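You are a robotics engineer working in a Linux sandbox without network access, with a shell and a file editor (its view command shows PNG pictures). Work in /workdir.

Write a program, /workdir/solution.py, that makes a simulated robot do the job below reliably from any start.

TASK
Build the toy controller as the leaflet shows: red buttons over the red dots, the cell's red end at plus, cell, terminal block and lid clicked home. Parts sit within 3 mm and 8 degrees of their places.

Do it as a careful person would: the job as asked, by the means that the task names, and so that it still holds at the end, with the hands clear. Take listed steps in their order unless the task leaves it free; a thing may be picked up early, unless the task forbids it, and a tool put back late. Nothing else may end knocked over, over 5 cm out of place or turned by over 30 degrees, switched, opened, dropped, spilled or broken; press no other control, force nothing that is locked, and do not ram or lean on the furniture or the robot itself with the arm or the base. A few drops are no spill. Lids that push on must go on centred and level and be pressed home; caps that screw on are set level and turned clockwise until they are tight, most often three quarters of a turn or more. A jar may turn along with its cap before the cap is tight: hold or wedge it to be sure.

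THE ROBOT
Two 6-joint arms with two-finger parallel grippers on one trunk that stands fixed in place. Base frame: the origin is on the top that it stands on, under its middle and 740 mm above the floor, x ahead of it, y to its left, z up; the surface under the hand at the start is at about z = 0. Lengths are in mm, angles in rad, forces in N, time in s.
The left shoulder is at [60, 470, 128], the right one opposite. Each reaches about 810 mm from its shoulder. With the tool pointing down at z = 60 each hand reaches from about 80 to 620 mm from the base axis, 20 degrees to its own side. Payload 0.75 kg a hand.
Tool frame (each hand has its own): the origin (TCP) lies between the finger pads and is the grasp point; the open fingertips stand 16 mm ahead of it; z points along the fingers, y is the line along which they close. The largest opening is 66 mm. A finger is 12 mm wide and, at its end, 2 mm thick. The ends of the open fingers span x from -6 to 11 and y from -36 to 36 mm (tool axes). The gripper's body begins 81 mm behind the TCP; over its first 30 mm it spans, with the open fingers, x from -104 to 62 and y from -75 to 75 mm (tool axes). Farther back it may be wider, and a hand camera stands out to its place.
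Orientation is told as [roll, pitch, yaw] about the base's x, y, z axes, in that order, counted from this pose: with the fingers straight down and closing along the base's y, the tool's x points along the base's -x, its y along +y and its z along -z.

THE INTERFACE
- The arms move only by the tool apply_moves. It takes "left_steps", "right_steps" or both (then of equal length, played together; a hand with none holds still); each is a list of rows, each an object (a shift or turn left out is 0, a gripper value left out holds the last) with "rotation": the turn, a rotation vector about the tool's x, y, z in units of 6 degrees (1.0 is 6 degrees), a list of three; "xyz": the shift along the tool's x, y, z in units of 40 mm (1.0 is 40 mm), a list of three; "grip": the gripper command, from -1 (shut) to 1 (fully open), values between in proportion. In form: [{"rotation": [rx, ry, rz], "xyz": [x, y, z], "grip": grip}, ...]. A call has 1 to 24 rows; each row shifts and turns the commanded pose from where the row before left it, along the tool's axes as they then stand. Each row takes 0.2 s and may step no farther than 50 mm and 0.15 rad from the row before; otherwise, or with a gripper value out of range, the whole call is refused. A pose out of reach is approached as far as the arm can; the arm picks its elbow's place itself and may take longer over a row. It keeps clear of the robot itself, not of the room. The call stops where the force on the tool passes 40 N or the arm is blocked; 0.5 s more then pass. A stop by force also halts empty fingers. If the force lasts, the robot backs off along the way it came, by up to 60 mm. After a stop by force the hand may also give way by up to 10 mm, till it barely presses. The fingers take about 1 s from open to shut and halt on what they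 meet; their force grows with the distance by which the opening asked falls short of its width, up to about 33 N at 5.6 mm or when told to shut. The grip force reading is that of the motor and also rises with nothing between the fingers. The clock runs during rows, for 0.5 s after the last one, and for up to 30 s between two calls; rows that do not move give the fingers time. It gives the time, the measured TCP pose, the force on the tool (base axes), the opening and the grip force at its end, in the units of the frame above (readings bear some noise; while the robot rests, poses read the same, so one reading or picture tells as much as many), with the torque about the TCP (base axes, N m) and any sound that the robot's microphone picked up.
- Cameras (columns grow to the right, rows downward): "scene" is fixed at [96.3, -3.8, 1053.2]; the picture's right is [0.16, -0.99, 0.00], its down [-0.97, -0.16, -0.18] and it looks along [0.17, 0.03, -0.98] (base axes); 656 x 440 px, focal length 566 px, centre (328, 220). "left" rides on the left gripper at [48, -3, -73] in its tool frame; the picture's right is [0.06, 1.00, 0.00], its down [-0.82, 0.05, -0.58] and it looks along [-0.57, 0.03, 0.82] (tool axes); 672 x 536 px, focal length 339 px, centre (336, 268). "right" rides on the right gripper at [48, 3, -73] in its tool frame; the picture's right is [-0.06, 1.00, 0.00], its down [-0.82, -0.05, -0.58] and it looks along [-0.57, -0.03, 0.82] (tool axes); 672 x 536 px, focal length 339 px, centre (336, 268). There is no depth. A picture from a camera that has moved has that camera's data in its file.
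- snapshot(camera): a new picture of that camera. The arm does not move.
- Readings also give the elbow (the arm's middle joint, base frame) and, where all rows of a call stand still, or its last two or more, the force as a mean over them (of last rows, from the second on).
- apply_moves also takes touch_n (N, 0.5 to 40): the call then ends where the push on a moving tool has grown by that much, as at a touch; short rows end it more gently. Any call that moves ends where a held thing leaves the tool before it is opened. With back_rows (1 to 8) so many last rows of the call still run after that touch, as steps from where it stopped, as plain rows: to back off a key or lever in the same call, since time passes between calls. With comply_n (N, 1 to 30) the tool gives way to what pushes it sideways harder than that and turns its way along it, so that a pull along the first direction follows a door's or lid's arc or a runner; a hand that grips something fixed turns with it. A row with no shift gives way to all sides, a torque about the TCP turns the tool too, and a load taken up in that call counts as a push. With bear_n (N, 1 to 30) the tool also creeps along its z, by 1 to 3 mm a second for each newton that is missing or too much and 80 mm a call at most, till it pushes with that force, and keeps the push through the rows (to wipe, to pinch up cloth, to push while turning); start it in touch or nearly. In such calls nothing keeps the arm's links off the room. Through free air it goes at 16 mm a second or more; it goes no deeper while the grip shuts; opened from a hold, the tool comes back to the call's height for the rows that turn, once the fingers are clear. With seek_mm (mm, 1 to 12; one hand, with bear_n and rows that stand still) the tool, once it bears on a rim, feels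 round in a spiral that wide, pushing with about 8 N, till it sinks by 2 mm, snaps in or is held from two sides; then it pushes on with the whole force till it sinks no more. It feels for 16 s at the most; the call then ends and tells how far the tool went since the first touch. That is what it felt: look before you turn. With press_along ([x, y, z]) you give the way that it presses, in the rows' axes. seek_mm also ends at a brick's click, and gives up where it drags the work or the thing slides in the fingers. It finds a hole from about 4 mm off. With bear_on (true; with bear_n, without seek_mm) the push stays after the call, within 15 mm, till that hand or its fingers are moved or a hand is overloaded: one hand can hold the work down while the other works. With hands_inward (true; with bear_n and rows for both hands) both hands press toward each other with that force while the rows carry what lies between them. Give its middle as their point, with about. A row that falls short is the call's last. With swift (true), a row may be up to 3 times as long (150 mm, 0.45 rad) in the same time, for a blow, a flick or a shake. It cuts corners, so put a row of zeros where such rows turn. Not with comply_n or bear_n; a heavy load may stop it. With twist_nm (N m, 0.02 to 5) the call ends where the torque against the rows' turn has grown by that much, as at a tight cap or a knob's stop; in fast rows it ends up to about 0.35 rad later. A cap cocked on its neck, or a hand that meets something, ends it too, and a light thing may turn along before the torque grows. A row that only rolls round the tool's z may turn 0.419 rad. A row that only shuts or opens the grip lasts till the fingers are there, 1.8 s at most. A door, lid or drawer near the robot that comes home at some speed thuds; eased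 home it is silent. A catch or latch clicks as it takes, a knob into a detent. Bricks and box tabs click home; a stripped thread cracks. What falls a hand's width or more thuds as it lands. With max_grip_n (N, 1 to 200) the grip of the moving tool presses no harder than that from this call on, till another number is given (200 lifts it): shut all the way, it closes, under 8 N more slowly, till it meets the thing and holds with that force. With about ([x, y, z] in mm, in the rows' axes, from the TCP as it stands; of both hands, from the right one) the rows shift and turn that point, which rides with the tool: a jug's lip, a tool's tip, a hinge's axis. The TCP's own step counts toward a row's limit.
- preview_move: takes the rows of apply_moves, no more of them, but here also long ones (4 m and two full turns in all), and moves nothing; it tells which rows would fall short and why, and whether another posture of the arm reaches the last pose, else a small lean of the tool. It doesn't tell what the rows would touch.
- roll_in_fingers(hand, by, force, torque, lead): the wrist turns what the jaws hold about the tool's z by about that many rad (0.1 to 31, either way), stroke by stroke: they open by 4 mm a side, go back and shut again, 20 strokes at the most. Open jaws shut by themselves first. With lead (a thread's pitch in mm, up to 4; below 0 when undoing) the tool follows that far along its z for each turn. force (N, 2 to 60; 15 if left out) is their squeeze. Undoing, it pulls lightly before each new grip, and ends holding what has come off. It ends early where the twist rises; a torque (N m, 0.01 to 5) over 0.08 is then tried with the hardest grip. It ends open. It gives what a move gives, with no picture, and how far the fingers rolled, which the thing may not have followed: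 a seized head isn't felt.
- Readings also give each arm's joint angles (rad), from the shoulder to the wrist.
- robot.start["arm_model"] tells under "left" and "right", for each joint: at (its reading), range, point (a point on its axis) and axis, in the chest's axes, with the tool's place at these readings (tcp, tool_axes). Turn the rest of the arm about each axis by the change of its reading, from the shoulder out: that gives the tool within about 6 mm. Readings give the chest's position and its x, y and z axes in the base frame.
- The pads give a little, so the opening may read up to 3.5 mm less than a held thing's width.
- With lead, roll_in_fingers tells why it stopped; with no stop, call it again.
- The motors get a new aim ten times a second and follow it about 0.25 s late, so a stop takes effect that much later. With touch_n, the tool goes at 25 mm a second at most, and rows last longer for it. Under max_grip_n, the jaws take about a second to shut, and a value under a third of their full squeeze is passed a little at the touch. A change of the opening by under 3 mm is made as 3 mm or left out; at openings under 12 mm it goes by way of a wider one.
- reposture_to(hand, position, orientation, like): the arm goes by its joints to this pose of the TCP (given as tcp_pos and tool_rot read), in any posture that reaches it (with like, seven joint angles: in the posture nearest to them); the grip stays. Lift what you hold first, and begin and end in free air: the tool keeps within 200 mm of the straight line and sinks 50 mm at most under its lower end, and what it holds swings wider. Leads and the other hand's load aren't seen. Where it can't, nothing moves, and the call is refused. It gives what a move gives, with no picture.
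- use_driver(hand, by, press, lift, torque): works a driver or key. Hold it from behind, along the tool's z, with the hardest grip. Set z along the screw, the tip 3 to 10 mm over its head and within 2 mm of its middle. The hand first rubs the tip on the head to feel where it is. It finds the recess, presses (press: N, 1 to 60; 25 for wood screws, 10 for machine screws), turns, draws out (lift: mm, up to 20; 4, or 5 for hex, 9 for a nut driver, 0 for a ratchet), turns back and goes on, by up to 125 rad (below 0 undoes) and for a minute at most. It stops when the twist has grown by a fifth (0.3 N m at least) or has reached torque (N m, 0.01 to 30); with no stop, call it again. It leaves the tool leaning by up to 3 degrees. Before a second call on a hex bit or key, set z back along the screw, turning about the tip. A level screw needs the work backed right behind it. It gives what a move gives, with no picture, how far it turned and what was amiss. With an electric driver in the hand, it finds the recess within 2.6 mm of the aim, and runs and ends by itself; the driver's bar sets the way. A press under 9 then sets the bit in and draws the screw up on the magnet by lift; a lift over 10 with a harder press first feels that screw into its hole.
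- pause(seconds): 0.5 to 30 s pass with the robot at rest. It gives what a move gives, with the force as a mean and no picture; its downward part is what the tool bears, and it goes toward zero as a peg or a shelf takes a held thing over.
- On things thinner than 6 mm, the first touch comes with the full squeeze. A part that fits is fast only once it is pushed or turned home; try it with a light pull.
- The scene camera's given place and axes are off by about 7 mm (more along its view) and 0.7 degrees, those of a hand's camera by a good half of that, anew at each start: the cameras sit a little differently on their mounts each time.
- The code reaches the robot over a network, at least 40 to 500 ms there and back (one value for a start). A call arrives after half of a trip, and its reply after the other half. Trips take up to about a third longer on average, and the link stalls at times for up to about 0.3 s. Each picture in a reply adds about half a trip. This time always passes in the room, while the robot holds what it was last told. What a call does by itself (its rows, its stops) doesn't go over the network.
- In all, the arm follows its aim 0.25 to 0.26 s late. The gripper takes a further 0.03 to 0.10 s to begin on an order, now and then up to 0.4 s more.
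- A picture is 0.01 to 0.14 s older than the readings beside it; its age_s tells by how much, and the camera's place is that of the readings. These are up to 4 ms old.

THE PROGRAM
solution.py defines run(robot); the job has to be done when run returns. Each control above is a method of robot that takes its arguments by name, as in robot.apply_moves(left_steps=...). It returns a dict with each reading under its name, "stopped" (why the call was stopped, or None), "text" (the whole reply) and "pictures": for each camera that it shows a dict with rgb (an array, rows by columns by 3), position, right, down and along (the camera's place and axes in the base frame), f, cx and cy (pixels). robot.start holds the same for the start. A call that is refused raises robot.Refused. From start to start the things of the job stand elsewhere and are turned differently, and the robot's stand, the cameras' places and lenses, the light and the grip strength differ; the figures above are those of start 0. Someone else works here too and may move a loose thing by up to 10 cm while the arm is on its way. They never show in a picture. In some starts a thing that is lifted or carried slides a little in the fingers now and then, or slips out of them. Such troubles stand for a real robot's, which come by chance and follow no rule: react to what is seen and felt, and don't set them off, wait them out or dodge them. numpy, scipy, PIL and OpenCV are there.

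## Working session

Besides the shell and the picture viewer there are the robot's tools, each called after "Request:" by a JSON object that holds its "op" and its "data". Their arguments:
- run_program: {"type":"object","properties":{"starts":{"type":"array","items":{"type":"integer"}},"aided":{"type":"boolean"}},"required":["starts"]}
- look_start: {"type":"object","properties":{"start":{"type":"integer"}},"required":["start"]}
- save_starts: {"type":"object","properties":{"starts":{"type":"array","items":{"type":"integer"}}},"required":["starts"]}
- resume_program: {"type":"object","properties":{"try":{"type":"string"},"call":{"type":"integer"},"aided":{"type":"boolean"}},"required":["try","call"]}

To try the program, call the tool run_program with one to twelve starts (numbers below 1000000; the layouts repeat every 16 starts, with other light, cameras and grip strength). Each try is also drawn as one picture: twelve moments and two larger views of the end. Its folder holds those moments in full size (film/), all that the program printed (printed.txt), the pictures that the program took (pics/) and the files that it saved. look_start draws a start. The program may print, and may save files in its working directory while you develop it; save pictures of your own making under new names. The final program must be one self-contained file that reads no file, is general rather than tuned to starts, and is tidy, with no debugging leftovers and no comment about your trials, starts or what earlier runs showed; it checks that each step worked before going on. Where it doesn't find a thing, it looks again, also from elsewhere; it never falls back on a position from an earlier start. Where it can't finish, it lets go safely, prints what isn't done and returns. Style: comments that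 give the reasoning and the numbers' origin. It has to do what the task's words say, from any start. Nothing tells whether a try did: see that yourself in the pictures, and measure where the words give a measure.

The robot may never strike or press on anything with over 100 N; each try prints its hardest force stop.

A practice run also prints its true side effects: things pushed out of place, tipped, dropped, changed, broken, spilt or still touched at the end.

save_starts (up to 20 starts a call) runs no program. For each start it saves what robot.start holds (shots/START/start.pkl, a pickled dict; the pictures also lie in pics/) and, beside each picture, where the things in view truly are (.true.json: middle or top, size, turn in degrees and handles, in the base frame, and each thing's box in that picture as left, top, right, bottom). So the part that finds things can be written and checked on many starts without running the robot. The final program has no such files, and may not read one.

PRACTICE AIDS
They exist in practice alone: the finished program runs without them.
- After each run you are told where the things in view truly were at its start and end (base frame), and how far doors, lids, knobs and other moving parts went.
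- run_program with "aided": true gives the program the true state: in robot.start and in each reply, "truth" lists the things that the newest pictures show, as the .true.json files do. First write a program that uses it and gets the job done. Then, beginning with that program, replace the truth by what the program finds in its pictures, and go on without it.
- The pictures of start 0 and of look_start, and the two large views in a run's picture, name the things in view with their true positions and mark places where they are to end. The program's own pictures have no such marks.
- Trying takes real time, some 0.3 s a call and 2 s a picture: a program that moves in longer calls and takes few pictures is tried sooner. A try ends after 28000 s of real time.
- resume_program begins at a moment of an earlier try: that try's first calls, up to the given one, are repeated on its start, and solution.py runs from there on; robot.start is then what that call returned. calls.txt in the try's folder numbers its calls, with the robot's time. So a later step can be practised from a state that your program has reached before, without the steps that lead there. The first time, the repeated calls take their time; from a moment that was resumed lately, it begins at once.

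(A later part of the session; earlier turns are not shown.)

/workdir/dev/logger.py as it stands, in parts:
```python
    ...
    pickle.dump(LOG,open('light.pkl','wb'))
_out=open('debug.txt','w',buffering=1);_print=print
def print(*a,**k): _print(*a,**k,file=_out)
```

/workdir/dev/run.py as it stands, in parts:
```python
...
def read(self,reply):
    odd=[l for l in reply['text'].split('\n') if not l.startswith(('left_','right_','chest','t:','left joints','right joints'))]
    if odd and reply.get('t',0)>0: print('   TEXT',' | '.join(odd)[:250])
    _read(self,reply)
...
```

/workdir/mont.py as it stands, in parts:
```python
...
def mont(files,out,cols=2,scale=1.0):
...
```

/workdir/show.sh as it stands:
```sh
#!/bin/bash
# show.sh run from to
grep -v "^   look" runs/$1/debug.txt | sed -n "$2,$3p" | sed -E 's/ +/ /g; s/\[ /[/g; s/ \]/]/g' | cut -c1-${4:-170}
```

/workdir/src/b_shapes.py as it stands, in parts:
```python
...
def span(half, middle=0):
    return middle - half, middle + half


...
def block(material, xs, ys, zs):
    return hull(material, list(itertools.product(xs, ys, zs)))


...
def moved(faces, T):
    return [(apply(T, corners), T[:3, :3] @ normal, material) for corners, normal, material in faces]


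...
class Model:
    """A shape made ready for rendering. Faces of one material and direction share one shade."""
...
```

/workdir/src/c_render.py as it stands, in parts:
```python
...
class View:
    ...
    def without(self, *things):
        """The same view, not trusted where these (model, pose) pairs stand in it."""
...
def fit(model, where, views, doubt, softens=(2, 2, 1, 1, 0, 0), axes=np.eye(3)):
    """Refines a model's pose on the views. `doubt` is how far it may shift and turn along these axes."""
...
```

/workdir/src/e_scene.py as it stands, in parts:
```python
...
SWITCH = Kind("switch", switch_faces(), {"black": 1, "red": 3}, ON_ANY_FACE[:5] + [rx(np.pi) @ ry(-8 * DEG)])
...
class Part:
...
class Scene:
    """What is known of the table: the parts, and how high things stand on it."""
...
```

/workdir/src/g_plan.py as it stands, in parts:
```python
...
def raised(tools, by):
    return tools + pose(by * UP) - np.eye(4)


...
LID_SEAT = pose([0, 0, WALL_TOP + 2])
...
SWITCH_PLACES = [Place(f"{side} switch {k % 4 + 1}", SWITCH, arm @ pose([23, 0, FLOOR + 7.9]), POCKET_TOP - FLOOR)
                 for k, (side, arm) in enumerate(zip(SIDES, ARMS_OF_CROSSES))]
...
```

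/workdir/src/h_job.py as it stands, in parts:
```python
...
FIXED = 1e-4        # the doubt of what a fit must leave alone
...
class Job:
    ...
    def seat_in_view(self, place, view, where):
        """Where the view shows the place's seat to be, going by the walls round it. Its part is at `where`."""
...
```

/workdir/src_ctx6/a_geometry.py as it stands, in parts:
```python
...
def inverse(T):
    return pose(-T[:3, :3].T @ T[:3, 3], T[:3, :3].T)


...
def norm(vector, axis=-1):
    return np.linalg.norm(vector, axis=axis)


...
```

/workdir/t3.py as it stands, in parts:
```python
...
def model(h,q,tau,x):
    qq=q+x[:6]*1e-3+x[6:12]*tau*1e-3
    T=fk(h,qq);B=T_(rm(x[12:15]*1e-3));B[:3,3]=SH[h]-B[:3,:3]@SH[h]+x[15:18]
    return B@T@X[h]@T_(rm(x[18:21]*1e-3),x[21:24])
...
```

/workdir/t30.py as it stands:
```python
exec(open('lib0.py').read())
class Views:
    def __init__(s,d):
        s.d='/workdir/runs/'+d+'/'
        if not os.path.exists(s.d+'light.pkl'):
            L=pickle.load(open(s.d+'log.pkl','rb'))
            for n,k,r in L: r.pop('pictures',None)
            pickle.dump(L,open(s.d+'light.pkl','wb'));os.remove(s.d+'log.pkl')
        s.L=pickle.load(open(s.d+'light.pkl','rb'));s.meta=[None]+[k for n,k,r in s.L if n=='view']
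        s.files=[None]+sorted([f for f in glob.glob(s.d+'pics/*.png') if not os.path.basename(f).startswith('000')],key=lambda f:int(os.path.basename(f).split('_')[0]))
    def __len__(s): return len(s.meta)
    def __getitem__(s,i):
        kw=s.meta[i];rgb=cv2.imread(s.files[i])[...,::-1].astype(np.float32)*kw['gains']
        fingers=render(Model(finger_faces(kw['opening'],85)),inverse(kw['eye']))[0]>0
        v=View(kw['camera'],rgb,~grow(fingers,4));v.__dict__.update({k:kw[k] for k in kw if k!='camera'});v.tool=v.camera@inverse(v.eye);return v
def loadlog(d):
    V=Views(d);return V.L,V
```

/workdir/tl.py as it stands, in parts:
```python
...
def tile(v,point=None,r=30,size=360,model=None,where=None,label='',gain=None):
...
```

Request:
{"op": "run_program", "data": {"starts": [7,11,14,6,12,13], "aided": true}}

```text
start 7: the program ran to its end; ended at 1019 s after 581 calls; force stops 0; side effects: none; picture: runs/020_start7/film.png
truly, at the start (base frame, mm): large micro switch middle [218.0, 286.0, 20.0], turned -109.0 degrees; large micro switch middle [160.0, 158.0, 9.0], turned -162.0 degrees; large micro switch middle [234.0, 234.0, 20.0], turned -130.0 degrees; large micro switch middle [235.0, 342.0, 9.0], turned -141.0 degrees; large micro switch middle [497.0, 258.0, 20.0], turned 152.0 degrees; large micro switch middle [326.0, 179.0, 20.0], turned 138.0 degrees; large micro switch middle [410.0, 167.0, 20.0], turned -179.0 degrees; large micro switch middle [387.0, 215.0, 20.0], turned 66.0 degrees; wooden key pad middle [409.0, -205.0, 21.0], turned 93.0 degrees; wooden key pad middle [459.0, -241.0, 21.0], turned -40.0 degrees; wooden key pad middle [289.0, -239.0, 21.0], turned -136.0 degrees; wooden key pad middle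 [247.0, -396.0, 7.0], turned -152.0 degrees; wooden key pad middle [317.0, -343.0, 21.0], turned -125.0 degrees; wooden key pad middle [492.0, -193.0, 21.0], turned -132.0 degrees; wooden key pad middle [379.0, -256.0, 21.0], turned 1.0 degrees; wooden key pad middle [431.0, -324.0, 21.0], turned 168.0 degrees
truly, at the end (base frame, mm): large micro switch middle [282.0, -71.0, 23.0], turned 90.0 degrees; large micro switch middle [282.0, -117.0, 23.0], turned -90.0 degrees; large micro switch middle [283.0, -1.0, 23.0], turned -90.0 degrees; large micro switch middle [259.0, -94.0, 23.0], turned -180.0 degrees; large micro switch middle [305.0, -94.0, 23.0], turned 0.0 degrees; large micro switch middle [306.0, 22.0, 23.0], turned 0.0 degrees; large micro switch middle [283.0, 45.0, 23.0], turned 90.0 degrees; large micro switch middle [259.0, 22.0, 23.0], turned 180.0 degrees; wooden key pad middle [282.0, -8.0, 43.0], turned 179.0 degrees; wooden key pad middle [253.0, 22.0, 43.0], turned 90.0 degrees; wooden key pad middle [282.0, -124.0, 43.0], turned 180.0 degrees; wooden key pad middle [283.0, -64.0, 43.0], turned 0.0 degrees; wooden key pad middle [253.0, -94.0, 43.0], turned -90.0 degrees; wooden key pad middle [313.0, -94.0, 43.0], turned 91.0 degrees; wooden key pad middle [313.0, 23.0, 43.0], turned -90.0 degrees; wooden key pad middle [283.0, 52.0, 43.0], turned 0.0 degrees
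wall 1584 cpu 202 troubles 0 rss 496

start 11: the program ran to its end; ended at 1554 s after 560 calls; force stops 0; side effects: none; picture: runs/020_start11/film.png
truly, at the start (base frame, mm): large micro switch middle [226.0, 368.0, 9.0], turned 4.0 degrees; large micro switch middle [172.0, 213.0, 9.0], turned -129.0 degrees; large micro switch middle [214.0, 157.0, 20.0], turned 17.0 degrees; large micro switch middle [180.0, 378.0, 9.0], turned 155.0 degrees; large micro switch middle [484.0, 304.0, 20.0], turned 3.0 degrees; large micro switch middle [373.0, 208.0, 20.0], turned 123.0 degrees; large micro switch middle [496.0, 273.0, 20.0], turned -25.0 degrees; large micro switch middle [489.0, 216.0, 20.0], turned 162.0 degrees; wooden key pad middle [284.0, -258.0, 21.0], turned -160.0 degrees; wooden key pad middle [489.0, -154.0, 21.0], turned 54.0 degrees; wooden key pad middle [442.0, -198.0, 21.0], turned 150.0 degrees; wooden key pad middle [296.0, -197.0, 21.0], turned 86.0 degrees; wooden key pad middle [436.0, -307.0, 21.0], turned 130.0 degrees; wooden key pad middle [367.0, -363.0, 10.0], turned 129.0 degrees; wooden key pad middle [401.0, -196.0, 21.0], turned 60.0 degrees; wooden key pad middle [366.0, -247.0, 21.0], turned 175.0 degrees
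truly, at the end (base frame, mm): large micro switch middle [226.0, 368.0, 9.0], turned 4.0 degrees; large micro switch middle [303.0, 180.0, 20.0], turned -29.0 degrees; large micro switch middle [374.0, 180.0, 20.0], turned -29.0 degrees; large micro switch middle [180.0, 378.0, 9.0], turned 155.0 degrees; large micro switch middle [307.0, 73.0, 23.0], turned 0.0 degrees; large micro switch middle [284.0, 96.0, 23.0], turned 90.0 degrees; large micro switch middle [284.0, 50.0, 23.0], turned -90.0 degrees; large micro switch middle [261.0, 73.0, 23.0], turned -179.0 degrees; wooden key pad middle [284.0, -258.0, 21.0], turned -160.0 degrees; wooden key pad middle [489.0, -154.0, 21.0], turned 54.0 degrees; wooden key pad middle [442.0, -198.0, 21.0], turned 150.0 degrees; wooden key pad middle [296.0, -197.0, 21.0], turned 86.0 degrees; wooden key pad middle [436.0, -307.0, 21.0], turned 130.0 degrees; wooden key pad middle [367.0, -363.0, 10.0], turned 129.0 degrees; wooden key pad middle [401.0, -196.0, 21.0], turned 59.0 degrees; rechargeable cell middle [260.0, 15.0, 21.0], turned -89.0 degrees
wall 2550 cpu 705 troubles 2 rss 551

start 14: the program ran to its end; ended at 911 s after 404 calls; force stops 0; side effects: pad board is still touched; picture: runs/020_start14/film.png
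truly, at the start (base frame, mm): large micro switch middle [274.0, 273.0, 20.0], turned 119.0 degrees; large micro switch middle [210.0, 125.0, 20.0], turned 70.0 degrees; large micro switch middle [189.0, 205.0, 14.0], turned -179.0 degrees; large micro switch middle [308.0, 255.0, 20.0], turned -85.0 degrees; large micro switch middle [516.0, 153.0, 5.0], turned 78.0 degrees; large micro switch middle [348.0, 238.0, 20.0], turned -96.0 degrees; large micro switch middle [483.0, 241.0, 20.0], turned 3.0 degrees; large micro switch middle [528.0, 75.0, 14.0], turned -67.0 degrees; wooden key pad middle [380.0, -330.0, 21.0], turned 152.0 degrees; wooden key pad middle [452.0, -300.0, 21.0], turned -134.0 degrees; wooden key pad middle [433.0, -241.0, 21.0], turned 62.0 degrees; wooden key pad middle [302.0, -220.0, 21.0], turned -147.0 degrees; wooden key pad middle [271.0, -307.0, 21.0], turned -32.0 degrees; wooden key pad middle [406.0, -372.0, 21.0], turned 156.0 degrees; wooden key pad middle [325.0, -310.0, 18.0], turned -138.0 degrees; wooden key pad middle [408.0, -287.0, 21.0], turned 34.0 degrees
truly, at the end (base frame, mm): large micro switch middle [283.0, -71.0, 23.0], turned 90.0 degrees; large micro switch middle [307.0, 22.0, 23.0], turned 0.0 degrees; large micro switch middle [283.0, -117.0, 23.0], turned -90.0 degrees; large micro switch middle [261.0, 23.0, 23.0], turned -180.0 degrees; large micro switch middle [516.0, 153.0, 5.0], turned 78.0 degrees; large micro switch middle [284.0, 46.0, 23.0], turned 90.0 degrees; large micro switch middle [284.0, 0.0, 23.0], turned -90.0 degrees; large micro switch middle [172.0, 35.0, 9.0], turned -120.0 degrees; wooden key pad middle [380.0, -330.0, 21.0], turned 153.0 degrees; wooden key pad middle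 [452.0, -300.0, 21.0], turned -134.0 degrees; wooden key pad middle [433.0, -241.0, 21.0], turned 62.0 degrees; wooden key pad middle [302.0, -220.0, 21.0], turned -147.0 degrees; wooden key pad middle [271.0, -307.0, 21.0], turned -32.0 degrees; wooden key pad middle [406.0, -372.0, 21.0], turned 156.0 degrees; wooden key pad middle [325.0, -310.0, 18.0], turned -138.0 degrees; wooden key pad middle [408.0, -287.0, 21.0], turned 34.0 degrees
CAPPED
wall 1523 cpu 322 troubles 9 rss 535

start 6: the program ran to its end; ended at 1096 s after 574 calls; force stops 0; side effects: none; picture: runs/020_start6/film.png
truly, at the start (base frame, mm): large micro switch middle [300.0, 336.0, 20.0], turned 169.0 degrees; large micro switch middle [257.0, 210.0, 20.0], turned 48.0 degrees; large micro switch middle [192.0, 280.0, 15.0], turned -37.0 degrees; large micro switch middle [204.0, 382.0, 9.0], turned 140.0 degrees; large micro switch middle [323.0, 176.0, 20.0], turned 79.0 degrees; large micro switch middle [358.0, 146.0, 20.0], turned -2.0 degrees; large micro switch middle [402.0, 285.0, 20.0], turned 176.0 degrees; large micro switch middle [411.0, 224.0, 20.0], turned -53.0 degrees; wooden key pad middle [263.0, -338.0, 7.0], turned 108.0 degrees; wooden key pad middle [445.0, -254.0, 21.0], turned 65.0 degrees; wooden key pad middle [473.0, -136.0, 21.0], turned 83.0 degrees; wooden key pad middle [384.0, -172.0, 21.0], turned -98.0 degrees; wooden key pad middle [365.0, -339.0, 7.0], turned -171.0 degrees; wooden key pad middle [388.0, -349.0, 7.0], turned -171.0 degrees; wooden key pad middle [335.0, -217.0, 21.0], turned 52.0 degrees; wooden key pad middle [279.0, -213.0, 21.0], turned -28.0 degrees
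truly, at the end (base frame, mm): large micro switch middle [283.0, -21.0, 23.0], turned 90.0 degrees; large micro switch middle [260.0, 73.0, 23.0], turned -180.0 degrees; large micro switch middle [283.0, -67.0, 23.0], turned -90.0 degrees; large micro switch middle [306.0, -44.0, 23.0], turned 0.0 degrees; large micro switch middle [283.0, 95.0, 23.0], turned 90.0 degrees; large micro switch middle [283.0, 49.0, 23.0], turned -90.0 degrees; large micro switch middle [260.0, -44.0, 23.0], turned 180.0 degrees; large micro switch middle [306.0, 73.0, 23.0], turned 0.0 degrees; wooden key pad middle [283.0, -14.0, 43.0], turned 0.0 degrees; wooden key pad middle [283.0, 42.0, 43.0], turned 0.0 degrees; wooden key pad middle [313.0, 73.0, 43.0], turned 90.0 degrees; wooden key pad middle [283.0, 102.0, 43.0], turned 180.0 degrees; wooden key pad middle [313.0, -44.0, 43.0], turned -91.0 degrees; wooden key pad middle [252.0, -43.0, 43.0], turned 89.0 degrees; wooden key pad middle [283.0, -74.0, 43.0], turned 0.0 degrees; wooden key pad middle [253.0, 72.0, 43.0], turned -90.0 degrees
wall 1698 cpu 189 troubles 0 rss 483

start 12: the program ran to its end; ended at 1304 s after 639 calls; force stops 0; side effects: none; picture: runs/020_start12/film.png
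truly, at the start (base frame, mm): large micro switch middle [247.0, 239.0, 20.0], turned 58.0 degrees; large micro switch middle [192.0, 122.0, 15.0], turned 171.0 degrees; large micro switch middle [160.0, 176.0, 9.0], turned -23.0 degrees; large micro switch middle [239.0, 188.0, 20.0], turned 46.0 degrees; large micro switch middle [308.0, 137.0, 20.0], turned 86.0 degrees; large micro switch middle [410.0, 207.0, 20.0], turned -27.0 degrees; large micro switch middle [437.0, 70.0, 20.0], turned -134.0 degrees; large micro switch middle [499.0, 153.0, 20.0], turned 85.0 degrees; wooden key pad middle [294.0, -374.0, 21.0], turned 15.0 degrees; wooden key pad middle [313.0, -293.0, 21.0], turned 93.0 degrees; wooden key pad middle [455.0, -287.0, 21.0], turned -45.0 degrees; wooden key pad middle [393.0, -261.0, 21.0], turned -146.0 degrees; wooden key pad middle [262.0, -320.0, 21.0], turned 7.0 degrees; wooden key pad middle [391.0, -335.0, 21.0], turned 42.0 degrees; wooden key pad middle [383.0, -470.0, 10.0], turned 26.0 degrees; wooden key pad middle [288.0, -251.0, 20.0], turned 5.0 degrees
truly, at the end (base frame, mm): large micro switch middle [282.0, -49.0, 23.0], turned -90.0 degrees; large micro switch middle [283.0, -165.0, 23.0], turned -89.0 degrees; large micro switch middle [259.0, -143.0, 23.0], turned -180.0 degrees; large micro switch middle [305.0, -27.0, 23.0], turned 0.0 degrees; large micro switch middle [283.0, -4.0, 23.0], turned 90.0 degrees; large micro switch middle [260.0, -27.0, 23.0], turned -180.0 degrees; large micro switch middle [305.0, -143.0, 23.0], turned 1.0 degrees; large micro switch middle [282.0, -120.0, 23.0], turned 90.0 degrees; wooden key pad middle [313.0, -143.0, 43.0], turned 90.0 degrees; wooden key pad middle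 [283.0, 3.0, 43.0], turned -179.0 degrees; wooden key pad middle [252.0, -27.0, 43.0], turned 90.0 degrees; wooden key pad middle [282.0, -56.0, 43.0], turned 1.0 degrees; wooden key pad middle [282.0, -113.0, 43.0], turned 1.0 degrees; wooden key pad middle [312.0, -27.0, 43.0], turned 91.0 degrees; wooden key pad middle [253.0, -142.0, 43.0], turned -90.0 degrees; wooden key pad middle [283.0, -172.0, 43.0], turned -179.0 degrees
wall 2028 cpu 255 troubles 1 rss 524

start 13: the program ran to its end; ended at 1400 s after 688 calls; force stops 0; side effects: none; picture: runs/020_start13/film.png
truly, at the start (base frame, mm): large micro switch middle [239.0, 299.0, 20.0], turned -121.0 degrees; large micro switch middle [231.0, 146.0, 20.0], turned 168.0 degrees; large micro switch middle [182.0, 127.0, 9.0], turned -94.0 degrees; large micro switch middle [290.0, 284.0, 20.0], turned -44.0 degrees; large micro switch middle [289.0, 144.0, 20.0], turned -23.0 degrees; large micro switch middle [482.0, 147.0, 20.0], turned 152.0 degrees; large micro switch middle [413.0, 120.0, 20.0], turned -41.0 degrees; large micro switch middle [500.0, 227.0, 20.0], turned -69.0 degrees; wooden key pad middle [374.0, -226.0, 21.0], turned -101.0 degrees; wooden key pad middle [349.0, -415.0, 10.0], turned 41.0 degrees; wooden key pad middle [322.0, -261.0, 21.0], turned -92.0 degrees; wooden key pad middle [464.0, -277.0, 21.0], turned -142.0 degrees; wooden key pad middle [409.0, -247.0, 21.0], turned 154.0 degrees; wooden key pad middle [427.0, -200.0, 21.0], turned 12.0 degrees; wooden key pad middle [479.0, -210.0, 21.0], turned -34.0 degrees; rechargeable cell middle [328.0, 202.0, 18.0], turned 77.0 degrees
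truly, at the end (base frame, mm): large micro switch middle [284.0, 0.0, 23.0], turned -90.0 degrees; large micro switch middle [284.0, 46.0, 23.0], turned 90.0 degrees; large micro switch middle [284.0, -70.0, 23.0], turned 90.0 degrees; large micro switch middle [261.0, -93.0, 23.0], turned 180.0 degrees; large micro switch middle [260.0, 23.0, 23.0], turned -180.0 degrees; large micro switch middle [307.0, -93.0, 23.0], turned 0.0 degrees; large micro switch middle [306.0, 23.0, 23.0], turned 0.0 degrees; large micro switch middle [284.0, -116.0, 23.0], turned -90.0 degrees; wooden key pad middle [284.0, -124.0, 43.0], turned -180.0 degrees; wooden key pad middle [284.0, -63.0, 43.0], turned -179.0 degrees; wooden key pad middle [313.0, -93.0, 43.0], turned -90.0 degrees; wooden key pad middle [283.0, -8.0, 43.0], turned 0.0 degrees; wooden key pad middle [253.0, 22.0, 43.0], turned -88.0 degrees; wooden key pad middle [283.0, 52.0, 43.0], turned -180.0 degrees; wooden key pad middle [313.0, 23.0, 43.0], turned 90.0 degrees; wooden key pad middle [254.0, -94.0, 43.0], turned 90.0 degrees
wall 2061 cpu 299 troubles 6 rss 542
```

```bash
cd /workdir; echo == 11; ./show.sh 020_start11 1 3000 170 | grep  "^PLAN\|TEXT\|TROUB\|^found\|^Not\|^put" | sed -n 1,200p | tail -n +10 | cut -c1-170 | head -60
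```

```text
== 11
PLAN terminal block [-209.87 130.17 18.3] [-0. 0.01 1.] 0.89 left terminal block 0.75 [0.16 -0.55 -0.82] 224.6 10.8 0.0
PLAN terminal block [-209.78 130.07 18.39] [-0. 0. 1.] 0.88 left terminal block 0.75 None 229.3 10.8 0.0
 TEXT heard: snap
PLAN switch [-289.19 201.14 18.9] [0. 0. 1.] 0.89 left left switch 2 0.64 None 278.0 9.7 0.0
PLAN switch [-193.15 90. 18.9] [0. -0. 1.] 0.93 left left switch 3 0.65 None 324.9 9.7 0.0
PLAN switch [-258.03 213.13 18.87] [-0. 0. 1.] 0.87 left left switch 1 0.67 None 354.3 9.7 0.0
PLAN switch [-201.09 206.25 18.9] [-0. -0. 1.] 0.81 left left switch 4 0.67 None 390.1 9.7 0.0
PLAN switch [-59.5 -21.27 23.38] [-0.1 -0.16 0.98] 0.88 left None 3.72 [0.57 0. -0.82] 440.0 9.7 0.0
PLAN switch [-61.1 -21.96 27.89] [0. 0. 1.] 0.73 left None 3.01 [-0.55 -0.15 -0.82] 455.2 9.7 0.0
PLAN switch [-59.61 23.62 22.76] [-0.03 0.18 0.98] 0.87 left None 3.82 [-0.37 -0.43 -0.82] 471.1 9.7 0.0
PLAN switch [-60.06 23.13 23.99] [-0.07 0.4 0.91] 0.5 left None 4.87 [-0.42 0.39 -0.82] 471.1 9.7 0.0
PLAN switch [-57.09 -21.52 25.26] [-0.02 -0.16 0.99] 0.6 left None 3.49 [-0.13 0.56 -0.82] 471.1 9.7 0.0
PLAN switch [-56.18 18.82 27.89] [-0. -0. 1.] 0.6 left None 3.0 [0.05 -0.57 -0.82] 471.1 9.7 0.0
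PLAN switch [-59.1 27.01 27.89] [0. 0. 1.] 0.61 left None 3.0 None 575.2 9.7 0.0
put down [-0.25 1.39 1.6]
PLAN switch [-163.88 130.94 18.88] [0. -0. 1.] 0.92 left left switch 2 0.64 [-0.56 0.08 -0.82] 632.7 9.7 0.0
PLAN switch [-164.02 130.95 18.92] [0. 0. 1.] 0.94 left left switch 2 0.64 None 636.3 9.7 0.0
PLAN switch [-58.62 -17.01 27.87] [-0. -0. 1.] 0.65 left None 3.01 None 669.2 9.7 0.0
put down [-0.86 1.33 1.46]
PLAN switch [-166.27 132.21 18.89] [-0. -0. 1.] 0.86 left left switch 4 0.65 [0.16 -0.55 -0.82] 701.0 9.7 0.0
PLAN switch [-166.24 132.24 18.89] [-0. -0. 1.] 0.9 left left switch 4 0.65 None 704.6 9.7 0.0
PLAN switch [-60.2 -21.97 23.] [-0.05 -0.14 0.99] 0.87 left None 3.67 [0.57 0. -0.82] 737.9 9.7 0.0
PLAN switch [-62.29 -22.33 27.89] [0. -0. 1.] 0.73 left None 3.01 [-0.55 -0.15 -0.82] 745.3 9.7 0.0
PLAN switch [-53.74 -20.75 27.86] [-0. -0. 1.] 0.58 left None 3.02 [0.4 0.41 -0.82] 753.2 9.7 0.0
PLAN switch [-59.34 23.27 26.68] [0.09 -0.27 0.96] 0.52 left None 3.77 [0.16 -0.55 -0.82] 771.9 9.7 9.95
PLAN switch [-142.03 -68.69 18.9] [0. -0. 1.] 0.88 left left switch 4 0.7 None 788.3 9.7 0.0
TROUBLE something is in the way of the switch
put down [-0.76 0.18 -0.25]
PLAN switch [-56.26 23.95 23.9] [0.09 -0.36 0.93] 0.52 left None 4.59 [-0.18 -0.54 -0.82] 851.8 9.7 9.95
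PLAN switch [-58.87 24.27 22.41] [0.02 0.12 0.99] 0.64 left None 3.69 [-0.45 -0.35 -0.82] 880.8 9.7 0.0
PLAN switch [-198.59 -111.29 7.9] [-0. -0. 1.] 0.76 left left switch 2 1.15 None 902.7 9.7 0.0
TROUBLE something is in the way of the switch
put down [-0.52 0.57 -0.34]
PLAN switch [-58.75 22.89 27.89] [-0. -0. 1.] 0.76 left None 2.51 [-0.37 -0.43 -0.82] 965.6 9.7 0.0
PLAN switch [-57.76 24.08 21.86] [0. 0.03 1.] 0.77 left None 2.92 None 986.6 9.7 0.0
put down [0.93 -1.06 -1.27]
PLAN switch [-208.91 87.13 18.88] [-0. 0. 1.] 0.89 left left switch 2 0.65 [-0.37 -0.43 -0.82] 1034.2 9.7 0.0
PLAN switch [-209.08 87.13 18.94] [-0. 0. 1.] 0.89 left left switch 2 0.65 None 1038.7 9.7 0.0
PLAN switch [-57.71 -21.95 21.88] [-0. -0.07 1.] 0.81 left None 3.13 None 1063.7 9.7 0.0
put down [-0.02 0.24 -0.2]
PLAN switch [-209.1 20.31 18.88] [-0. 0. 1.] 0.84 left left switch 4 0.68 [-0.37 -0.43 -0.82] 1100.5 9.7 0.0
PLAN switch [-209.39 20.37 18.87] [0. -0. 1.] 0.92 left left switch 4 0.68 None 1105.0 9.7 0.0
PLAN switch [-60.03 -21.73 23.16] [-0.07 -0.15 0.99] 0.9 left None 3.74 [0.57 0. -0.82] 1154.7 9.7 0.0
PLAN switch [-61.9 -22.26 27.89] [0. -0. 1.] 0.73 left None 3.07 [-0.55 -0.15 -0.82] 1167.5 9.7 0.0
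PLAN switch [-60.07 23.38 22.69] [-0.03 0.18 0.98] 0.89 left None 3.86 None 1180.9 9.7 0.0
PLAN switch [-57.39 23.2 23.14] [-0.01 -0.18 0.98] 0.68 left None 4.25 [0.16 -0.55 -0.82] 1204.2 9.7 0.0
PLAN switch [-60.66 -16.39 27.89] [-0. -0. 1.] 0.59 left None 3.07 [-0.13 0.56 -0.82] 1221.6 9.7 0.0
PLAN switch [-58.72 23.14 23.06] [0.01 0.04 1.] 0.7 left None 3.81 None 1246.7 9.7 0.0
put down [0.53 0.7 1.]
PLAN switch [-208.01 90.37 18.89] [0. -0. 1.] 0.9 left left switch 2 0.65 [-0.56 0.08 -0.82] 1310.2 9.7 0.0
PLAN switch [-208.13 90.18 18.92] [0. 0. 1.] 0.91 left left switch 2 0.65 None 1314.0 9.7 0.0
PLAN switch [-61.3 -18.63 27.88] [-0. -0. 1.] 0.73 left None 2.57 [-0.24 0.52 -0.82] 1361.8 9.7 0.0
PLAN switch [-57.84 -24.33 27.9] [-0. 0. 1.] 0.59 left None 2.57 [0.36 -0.44 -0.82] 1371.5 9.7 0.0
PLAN switch [-60.79 -20.24 27.87] [-0. -0. 1.] 0.51 left None 2.57 [-0.54 0.19 -0.82] 1393.0 9.7 0.0
PLAN switch [-56.04 -23.78 27.87] [0. -0. 1.] 0.61 left None 2.57 None 1414.0 9.7 0.0
put down [0.18 1.42 0.85]
PLAN switch [-208.53 22.47 18.88] [0. 0. 1.] 0.86 left left switch 4 0.68 [-0.37 -0.43 -0.82] 1456.2 9.7 0.0
PLAN switch [-208.84 22.49 18.89] [0. -0. 1.] 0.91 left left switch 4 0.68 None 1460.6 9.7 0.0
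PLAN switch [-59.45 -21.37 23.1] [-0.07 -0.15 0.99] 0.9 left None 3.74 [0.57 0. -0.82] 1496.1 9.7 0.0
PLAN switch [-61.33 -21.82 27.89] [0. -0. 1.] 0.73 left None 3.07 [-0.55 -0.15 -0.82] 1508.3 9.7 0.0
```

```bash
cd /workdir && echo == 14; ./show.sh 020_start14 1 3000 170 | grep  "^PLAN\|TEXT\|TROUB\|^found\|^Not\|^put\|^take\|^opening" | tail -n 62 | cut -c1-170
```

```text
== 14
take terminal block [-0.6 -1.58 0.57]
opening 9.8 10.8 31.1
 TEXT heard: snap
PLAN switch [-273.13 65.12 18.9] [-0. 0. 1.] 0.9 left left switch 3 0.96 None 285.1 9.7 0.0
take switch [-0.41 0.5 -0.41]
opening 8.8 9.7 31.2
PLAN switch [-290.13 25.12 18.9] [-0. 0. 1.] 0.91 left left switch 4 0.7 None 342.5 9.7 0.0
take switch [-1.23 0.1 0.47]
opening 8.8 9.7 30.4
PLAN switch [-160.7 -72.59 18.99] [0. -0. 1.] 0.8 left left switch 2 0.72 None 372.6 9.7 0.0
take switch [-0.21 -0.11 -1.06]
opening 8.8 9.7 31.3
PLAN switch [-275.94 200.19 18.88] [0. 0. 1.] 0.76 left left switch 1 0.81 None 412.8 9.7 0.0
take switch [0.12 -0.24 -0.35]
opening 8.8 9.7 31.0
PLAN switch [-307.95 -8.95 18.9] [-0. -0. 1.] 0.82 left right switch 3 1.4 None 465.7 9.7 9.95
take switch [-1.65 -1.21 -2.72]
opening 8.8 9.7 31.3
PLAN switch [-244.79 -92.27 18.86] [-0. -0. 1.] 0.7 left right switch 1 2.31 [-0.56 0.08 -0.82] 502.7 9.7 19.9
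PLAN switch [-239.5 -93.52 12.98] [-0.45 -0.01 0.89] 0.87 left right switch 1 2.16 None 505.6 9.7 19.9
take switch [-0.41 -0.38 0.19]
opening 8.8 9.7 30.8
PLAN switch [-110.02 244.52 13.9] [-1. 0. 0.] 0.84 left None 7.31 None 555.0 9.7 29.85
take switch [-2.56 -3.68 -4.72]
opening 8.8 9.7 31.1
put down [-1.16 -2.65 -0.2]
PLAN switch [-212.04 126.65 24.89] [-1. -0. 0.] 0.96 left None 3.9 [0.57 0. -0.82] 578.1 9.7 49.74
PLAN switch [-211.89 126.58 24.99] [-1. 0. 0.] 0.93 left None 3.9 None 585.0 9.7 49.74
take switch [-0.25 -1.54 -2.2]
opening 8.8 9.7 31.0
put down [0.35 1.19 -0.03]
PLAN switch [-69.91 -110.18 7.9] [-0. -0. 1.] 0.9 right right switch 2 1.22 [-0.56 0.08 -0.82] 303.0 9.7 0.0
PLAN switch [-192.01 232.14 5.15] [-0. -1. -0.] 0.62 left None 8.41 [-0.37 -0.43 -0.82] 615.7 27.8 0.0
PLAN switch [-188.93 231.77 5.02] [0. 1. 0.] 0.67 left None 8.46 [0.36 -0.44 -0.82] 631.8 27.8 0.0
PLAN switch [-188.87 231.82 5.] [0. 1. 0.] 0.67 left None 8.48 [-0.13 0.56 -0.82] 643.2 27.8 0.0
PLAN switch [-188.89 231.87 5.02] [0. 1. 0.] 0.67 left None 8.47 None 656.4 27.8 0.0
take switch [-3. -3.17 4.74]
TROUBLE the fingers don't get down beside the switch
PLAN switch [-188.91 231.82 5.01] [0. 1. 0.] 0.68 left None 9.12 None 679.2 27.8 0.0
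take switch [-1.63 -2.77 4.35]
TROUBLE the fingers don't get down beside the switch
PLAN switch [-188.92 231.86 4.96] [-0. 1. 0.] 0.71 left None 10.08 None 712.5 27.8 0.0
take switch [-2.23 -4.27 4.46]
TROUBLE the fingers don't get down beside the switch
PLAN switch [-189. 232.01 5.04] [0. 1. 0.] 0.67 left None 10.71 None 733.6 27.8 0.0
take switch [-2.28 -2.95 4.28]
TROUBLE the fingers don't get down beside the switch
PLAN switch [-189. 232. 5.04] [-0. 1. 0.] 0.71 left None 11.65 None 767.3 27.8 0.0
take switch [-1.96 -2.31 4.71]
TROUBLE the fingers don't get down beside the switch
PLAN switch [-188.99 232.01 5.04] [0. 1. 0.] 0.69 left None 12.31 None 789.5 27.8 0.0
take switch [-2.47 -2.75 4.51]
TROUBLE the fingers don't get down beside the switch
PLAN switch [-188.99 231.99 5.04] [0. 1. 0.] 0.71 left None 13.25 None 826.0 27.8 0.0
take switch [-1.7 -4.35 4.2]
TROUBLE the fingers don't get down beside the switch
PLAN switch [-188.99 232. 5.04] [0. 1. 0.] 0.66 left None 13.91 None 849.3 27.8 0.0
take switch [-3.51 -2.84 4.5]
TROUBLE the fingers don't get down beside the switch
PLAN switch [-188.99 231.99 5.04] [0. 1. 0.] 0.71 left None 14.86 None 885.6 27.8 0.0
take switch [-3.38 -3.76 4.77]
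TROUBLE the fingers don't get down beside the switch
```

```bash
cd /workdir && grep -n "RESULT" runs/020_start*/debug.txt | sed -E 's/ +/ /g; s/runs.020_//; s/debug.txt//' | grep "start11" | head -12;  grep -n -B12 "RESULT left switch" runs/020_start11/debug.txt | head -18 | cut -c1-150; python3 - <<'EOF'
import re,glob,numpy as np
for f in sorted(glob.glob('/workdir/runs/020_start*/debug.txt')):
    R={}
    for l in open(f):
        m=re.match(r'RESULT (.*?) \[(.*?)\] (\S+) (\S+)',l)
        if m: R.setdefault(re.sub(r'left |right | \d','',m[1]),[]).append([float(x) for x in m[2].split()]+[float(m[3])])
    print(f[-20:-10])
    for k,v in R.items():
        v=np.array(v);print('   ',k,len(v),'xy %.1f z %.1f..%.1f ang %.1f merit %.2f'%(np.hypot(v[:,0],v[:,1]).max(),v[:,2].min(),v[:,2].max(),np.linalg.norm(v[:,3:6],axis=1).max(),v[:,6].min()))
EOF
```

```text
start11/:51:RESULT cell [ 0.46 1.51 1.37 0.01 -3.79 0.3 ] 0.65 False
start11/:59:RESULT cell [-0.3 -0.19 0.66 -0. 0.01 0.16] 0.93 True
start11/:115:RESULT terminal block [-0.11 -0.39 0.21 -2.55 0.6 0.44] 0.77 True
start11/:219:RESULT left switch 2 [-1.56 -0.07 0.86 -1.65 10.08 1. ] 0.74 False
start11/:221:RESULT left switch 3 [ 0.15 -0.07 -0.16 -2.68 0.95 0.28] 0.76 False
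start11/:223:RESULT left switch 1 [-0.48 0.01 0.31 -1.01 3.14 -0.25] 0.81 False
start11/:225:RESULT left switch 4 [-1.49 1.07 1.48 5.38 9.3 1.64] 0.8 False
start11/:305:RESULT left switch 3 [-0.45 -0.03 -0.23 -2.84 1. -0.22] 0.77 False
start11/:307:RESULT left switch 1 [-0.77 -0.1 0.08 -2.14 2.92 -0.33] 0.81 False
start11/:309:RESULT left switch 2 [-1.66 0.01 0.68 -1.54 9.99 0.89] 0.75 False
start11/:311:RESULT left switch 4 [-1.67 0.37 1.1 3.02 8.14 0.71] 0.82 False
start11/:446:RESULT left switch 3 [-0.38 -0.18 -0.13 -3.04 0.53 -0.02] 0.76 False
207-fixture [-0.49  0.73] 0.11
208-align 3 [-0.78  1.36  0.65  0.14 -0.1  -0.02] 1.38
209-   look #81 left grid [ 0.58 -0.24 -0.35] call 222 cpu 94
210-held [-0.   -0.25 -0.62  0.   -0.   -0.  ] 0.97 1.04
211-fixture [-0.44  0.7 ] 0.11
212-align 4 [ 0.61 -0.19 -0.43 -0.21  0.01 -0.14] 0.64
213-   look #82 left grid [ 0.28 -0.18 -0.15] call 224 cpu 95
214-fixture [-0.1   0.64] 0.11
215-down False [ 0.2   0.04  0.05 -0.16 -0.04 -0.12] [-0.5, -1.6, 4.9] 0
216-   look #83 left grid [ 0.81 -0.42 -0.19] call 228 cpu 95
217-   look #84 left grid [ 0.23 -0.32 -0.02] call 230 cpu 96
218-fixture [-0.05  0.68] 0.09
219:RESULT left switch 2 [-1.56 -0.07  0.86 -1.65 10.08  1.  ] 0.74 False
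220-fixture [-0.1   0.58] 0.09
221:RESULT left switch 3 [ 0.15 -0.07 -0.16 -2.68  0.95  0.28] 0.76 False
222-fixture [-0.04  0.76] 0.09
223:RESULT left switch 1 [-0.48  0.01  0.31 -1.01  3.14 -0.25] 0.81 False
224-fixture [-0.01  0.65] 0.09
20_start11
    cell 2 xy 1.6 z 0.7..1.4 ang 3.8 merit 0.65
    terminal block 1 xy 0.4 z 0.2..0.2 ang 2.7 merit 0.77
    switch 16 xy 1.8 z -0.2..1.5 ang 10.9 merit 0.72
20_start12
    cell 2 xy 0.3 z 0.7..2.7 ang 1.1 merit 0.90
    terminal block 1 xy 0.3 z 0.3..0.3 ang 2.3 merit 0.78
    switch 12 xy 0.6 z -0.6..0.5 ang 3.9 merit 0.66
    lid 1 xy 0.1 z -0.2..-0.2 ang 0.2 merit 0.86
    key pad 12 xy 0.8 z 0.2..0.9 ang 3.4 merit 0.94
20_start13
    cell 2 xy 0.3 z 0.4..3.4 ang 1.9 merit 0.93
    terminal block 1 xy 0.4 z 0.3..0.3 ang 3.3 merit 0.82
    switch 12 xy 1.5 z -0.6..1.0 ang 6.9 merit 0.69
    lid 1 xy 0.1 z -0.6..-0.6 ang 0.4 merit 0.85
    key pad 12 xy 0.7 z 0.4..0.9 ang 3.7 merit 0.93
20_start14
    cell 2 xy 0.5 z 1.5..3.0 ang 2.3 merit 0.86
    terminal block 1 xy 0.2 z -0.1..-0.1 ang 2.0 merit 0.84
    switch 4 xy 1.2 z -0.2..0.1 ang 6.6 merit 0.73
020_start6
    cell 2 xy 0.1 z 1.0..2.4 ang 1.1 merit 0.91
    terminal block 1 xy 0.4 z 0.3..0.3 ang 2.6 merit 0.79
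    switch 12 xy 1.2 z -0.2..0.1 ang 4.4 merit 0.71
    lid 1 xy 0.3 z -0.5..-0.5 ang 0.4 merit 0.84
    key pad 12 xy 0.9 z 0.0..0.8 ang 2.2 merit 0.95
020_start7
    cell 2 xy 1.3 z 0.6..3.6 ang 4.1 merit 0.82
    terminal block 1 xy 0.3 z 0.1..0.1 ang 2.6 merit 0.83
    switch 12 xy 0.9 z -0.2..0.3 ang 4.9 merit 0.67
    lid 1 xy 0.2 z -0.6..-0.6 ang 0.5 merit 0.84
    key pad 12 xy 1.3 z 0.4..1.1 ang 2.0 merit 0.93
```

```bash
cd /workdir && export OMP_NUM_THREADS=1 OPENBLAS_NUM_THREADS=1 && cat > t56.py <<'EOF'
exec(open('tl.py').read())
L,V=loadlog(sys.argv[1]);ims=[]
for i in map(int,sys.argv[2:]):
    v=V[i];print(v.camera[:3,3])
    ims.append(tile(v,(-58,0,25),45,560,label=i,gain=1.8))
    M=Model(sum([moved(SWITCH.model.faces,p.seat) for p in SWITCH_PLACES[:4]],[]))
    ims.append(tile(v,(-58,0,25),45,560,M,np.eye(4),label=i,gain=1.8))
mont(ims,'/tmp/m.png',2,1)
EOF
python3 t56.py 020_start11 83 84
```

```text
[-44.76  39.17 165.71]
[-89.12 -18.2  164.79]
```

View /tmp/m.png

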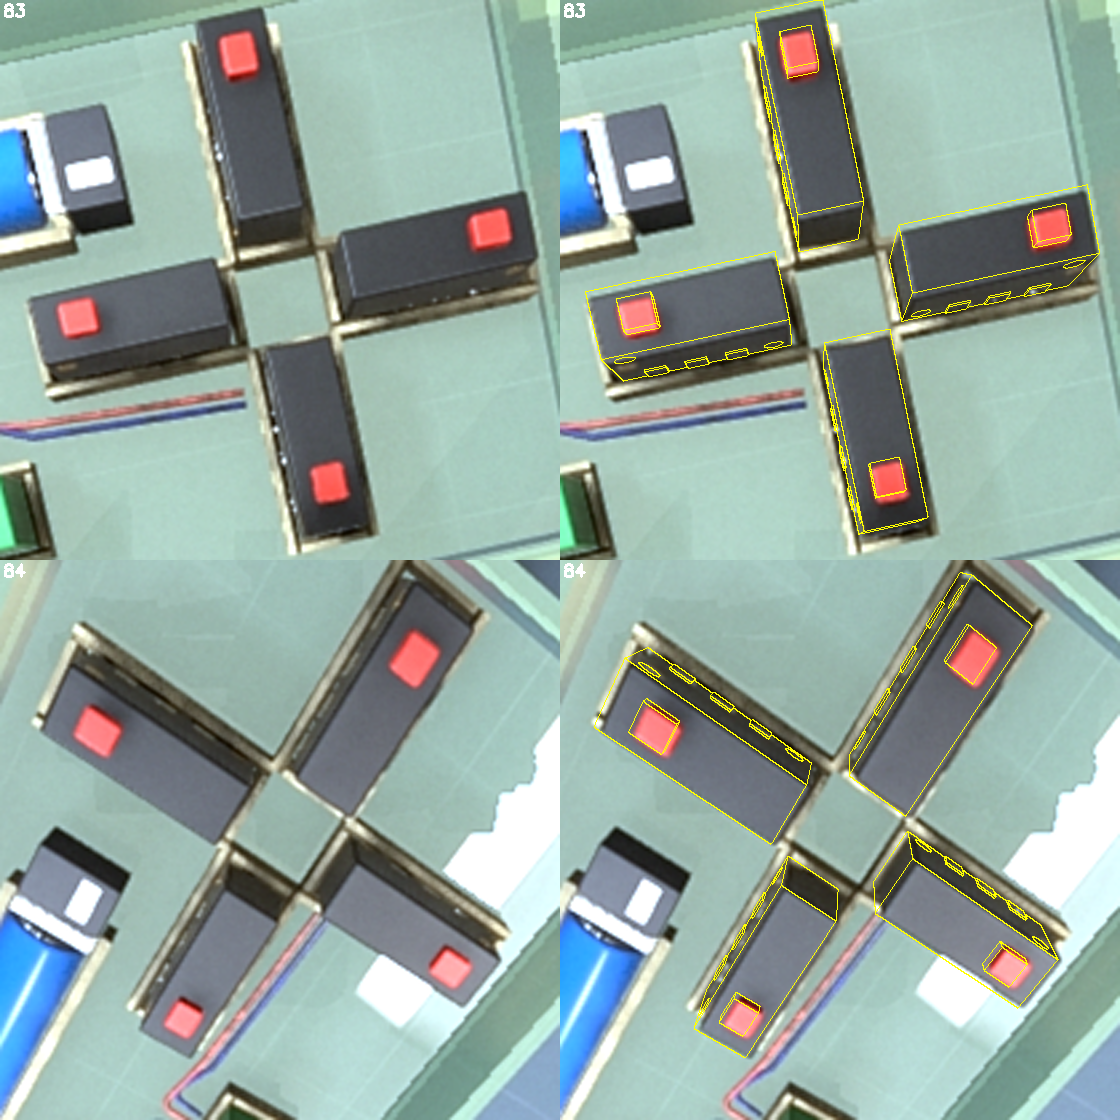

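```bash
cd /workdir && export OMP_NUM_THREADS=1 OPENBLAS_NUM_THREADS=1 && cat > t57.py <<'EOF'
exec(open('tl.py').read())
import re
def note(*a): pass
TOP=Model(block("black", span(13.9), span(4.85), (5, 7.9)) + block("red", span(2.45, 7), span(2.2), (7, 10.5)))
BTN=Model(block("red", span(2.45, 7), span(2.2), (7.9, 10.5)))
class J(Job):
    def __init__(s): s.scene=Scene();s.lid=LID_SEAT
for run in sys.argv[1:]:
    L,V=loadlog(run);looks=[];cases=[]
    for l in open('runs/%s/debug.txt'%run):
        m=re.match(r'   look #(\d+)',l)
        if m: looks.append(int(m[1]))
        m=re.match(r'RESULT (left|right) switch',l)
        if m and (m[1],looks[-2],looks[-1]) not in cases: cases.append((m[1],looks[-2],looks[-1]))
    for side,a,b in cases[:3]:
        places=SWITCH_PLACES[:4] if side=='left' else SWITCH_PLACES[4:];j=J()
        for p in places: q=Part(SWITCH,p.seat);q.place=p;j.scene.parts.append(q)
        views=[V[a],V[b]];out=[]
        for p in places:
            others=[(SWITCH.model,o.seat) for o in places if o is not p];vs=[]
            for v in views:
                s=j.seat_in_view(p,v,p.seat);w=v.without(*others);w.camera=p.seat@inverse(s)@v.camera;vs.append(w)
            row=[]
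            for M,start in((TOP,0),(BTN,0),(TOP,-4)):
                w=fit(M,raised(p.seat,start),vs,[2,2,3,FIXED,FIXED,FIXED],(4,3,2,2,1,1,0));row+=list((w-p.seat)[:3,3])
            out.append(row)
        print(run,side,a,b);print(np.array(out).round(1))
EOF
python3 t57.py 020_start11 020_start13 > /tmp/a.txt & python3 t57.py 020_start7 020_start14 020_start6 > /tmp/b.txt; wait; cat /tmp/a.txt /tmp/b.txt
```

```text
Traceback (most recent call last):
  File "/workdir/t57.py", line 22, in <module>
    s=j.seat_in_view(p,v,p.seat);w=v.without(*others);w.camera=p.seat@inverse(s)@v.camera;vs.append(w)
  File "/workdir/src/h_job.py", line 278, in seat_in_view
    note("fixture", difference(found @ pose(middle), seen @ pose(middle))[:2], view.doubt)
                                                                               ^^^^^^^^^^
AttributeError: 'View' object has no attribute 'doubt'
Traceback (most recent call last):
  File "/workdir/t57.py", line 22, in <module>
    s=j.seat_in_view(p,v,p.seat);w=v.without(*others);w.camera=p.seat@inverse(s)@v.camera;vs.append(w)
  File "/workdir/src/h_job.py", line 278, in seat_in_view
    note("fixture", difference(found @ pose(middle), seen @ pose(middle))[:2], view.doubt)
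                                                                               ^^^^^^^^^^
AttributeError: 'View' object has no attribute 'doubt'
```

```bash
cd /workdir && export OMP_NUM_THREADS=1 OPENBLAS_NUM_THREADS=1 && echo "View.doubt=0" >> tl.py; python3 t57.py 020_start11 020_start13 > /tmp/a.txt & python3 t57.py 020_start7 020_start14 020_start6 > /tmp/b.txt; wait; cat /tmp/a.txt /tmp/b.txt
```

```text
020_start11 left 83 84
[[ 0.   0.2  0.1  0.2  0.2 -0.3 -0.   0.2  0.1]
 [-0.2  0.4  0.5  0.1  0.4  0.2 -0.1  0.4  0.2]
 [ 0.5  0.4 -0.   0.3  0.4 -0.2  0.5  0.4 -0.1]
 [ 0.2  0.2 -0.4  0.2  0.1 -0.6  0.2  0.2 -0.4]]
020_start11 left 113 114
[[-0.3  0.2 -0.2 -0.2  0.2 -0.2 -0.4  0.2 -0.2]
 [-0.4  0.5  0.9 -0.1  0.4  0.5 -0.3  0.5  0.6]
 [-0.1  0.6  0.3 -0.3  0.6  0.2 -0.1  0.6  0.3]
 [-0.3 -0.2 -0.1 -0.3 -0.3 -0.4 -0.3 -0.2 -0.1]]
020_start11 left 162 163
[[-0.2  0.2 -0.1 -0.   0.2 -0.3 -0.2  0.2 -0.1]
 [-0.3  0.4  0.3 -0.   0.3 -0.  -0.2  0.4 -0. ]
 [-0.2  0.5 -0.2 -0.3  0.4 -0.3 -0.2  0.5 -0.2]
 [-0.2  0.  -0.4 -0.1 -0.1 -0.6 -0.2  0.  -0.3]]
020_start13 left 107 108
[[-0.2  0.2 -0.2 -0.2  0.2 -0.5 -0.2  0.2 -0.3]
 [-0.1  0.  -0.1 -0.2  0.  -0.3 -0.1  0.  -0.1]
 [ 0.2  0.3 -0.6  0.2 -0.2  1.1  0.2  0.3 -0.6]
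 [-0.2  0.1 -0.4 -0.2  0.1 -0.3 -0.2  0.1 -0.4]]
020_start13 right 147 148
[[ 0.3  0.2 -0.3  0.3 -0.1  0.8  0.3  0.2 -0.3]
 [ 0.4  0.2 -0.4  0.4  0.2 -0.3  0.4  0.2 -0.4]
 [ 0.   0.3 -0.2 -0.1  0.   1.6  0.   0.3 -0.2]
 [ 0.1 -0.1 -0.6 -0.5  0.1  1.9  0.  -0.1 -0.6]]
020_start13 left 149 150
[[-0.   0.3 -0.3 -0.1  0.2 -0.2 -0.   0.3 -0.3]
 [-0.   0.1 -0.4 -0.1  0.2 -0.3 -0.1  0.1 -0.4]
 [ 0.2  0.4 -0.4  0.1  0.1  2.3  0.2  0.4 -0.4]
 [-0.1  0.1 -0.4 -0.6  0.3  1.2 -0.1  0.1 -0.4]]
020_start7 left 81 82
[[ 0.4  0.3 -0.1  0.4  0.2 -0.4  0.4  0.3 -0.2]
 [ 0.4  0.4 -0.1  0.4  0.4 -0.2  0.4  0.4 -0.1]
 [ 0.5  0.5 -0.1  0.5  0.1  1.2  0.5  0.5 -0.1]
 [-0.  -0.1 -0.2 -0.3 -0.2  0.1 -0.1 -0.1 -0.2]]
020_start7 right 119 120
[[ 0.4  0.2 -0.5  0.4 -0.  -0.4  0.4  0.2 -0.5]
 [ 0.4 -0.2 -0.   0.4 -0.2 -0.1  0.4 -0.2 -0.1]
 [ 0.   0.2 -0.2  0.1  0.4 -2.4  0.1  0.2 -0.7]
 [-0.2 -0.3 -0.5  0.5 -0.6 -2.2  0.3 -0.4 -2.3]]
020_start7 left 121 122
[[ 0.3  0.4 -0.4  0.3  0.4 -0.3  0.3  0.4 -0.4]
 [ 0.3  0.5 -0.4  0.4  0.4  0.   0.5  0.6 -0.8]
 [ 0.2  0.6 -0.1  0.1  0.5  0.1  0.2  0.6 -0.1]
 [-0.2 -0.5 -0.5  0.1 -0.2  0.2 -0.2 -0.4 -0.5]]
020_start14 left 91 92
[[-0.3 -0.3 -0.3 -0.2 -0.3 -0.4 -0.3 -0.3 -0.3]
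 [ 0.3  0.3 -0.1  0.3  0.3 -0.4  0.3  0.3 -0.2]
 [-0.3  0.1 -0.6 -0.2 -0.3  0.7 -0.2  0.1 -0.6]
 [-0.2  0.2 -0.4 -0.3  0.2 -0.4 -0.2  0.2 -0.4]]
020_start6 left 75 76
[[ 0.4 -0.2 -0.2  0.4 -0.2 -0.4  0.4 -0.2 -0.3]
 [ 0.4  0.5 -0.   0.4  0.4  0.1  0.4  0.4 -0.1]
 [ 0.6  0.5 -0.1  0.6  0.1  1.4  0.6  0.5 -0.1]
 [-0.3  0.1 -0.3 -0.4  0.2 -0.1 -0.3  0.1 -0.3]]
020_start6 right 110 111
[[ 0.5  0.2 -0.7  0.3 -0.1 -0.1  0.4  0.2 -0.8]
 [ 0.5  0.2 -0.4  0.5  0.2 -0.5  0.5  0.2 -0.4]
 [ 0.2  0.2 -0.8  0.4 -0.4  1.3  0.2  0.2 -0.8]
 [ 0.3 -0.3 -0.6 -0.1 -0.4  1.2  0.3 -0.3 -0.7]]
020_start6 left 112 113
[[ 0.4 -0.1 -0.4  0.3 -0.1 -0.3  0.4 -0.1 -0.4]
 [ 0.3  0.4 -0.5  0.   0.4  0.3  0.3  0.4 -0.5]
 [ 0.2  0.4 -0.4  0.1  0.1  2.4  0.2  0.4 -0.4]
 [-0.2  0.1 -0.5 -0.4  0.1 -0.2 -0.2  0.1 -0.5]]
```

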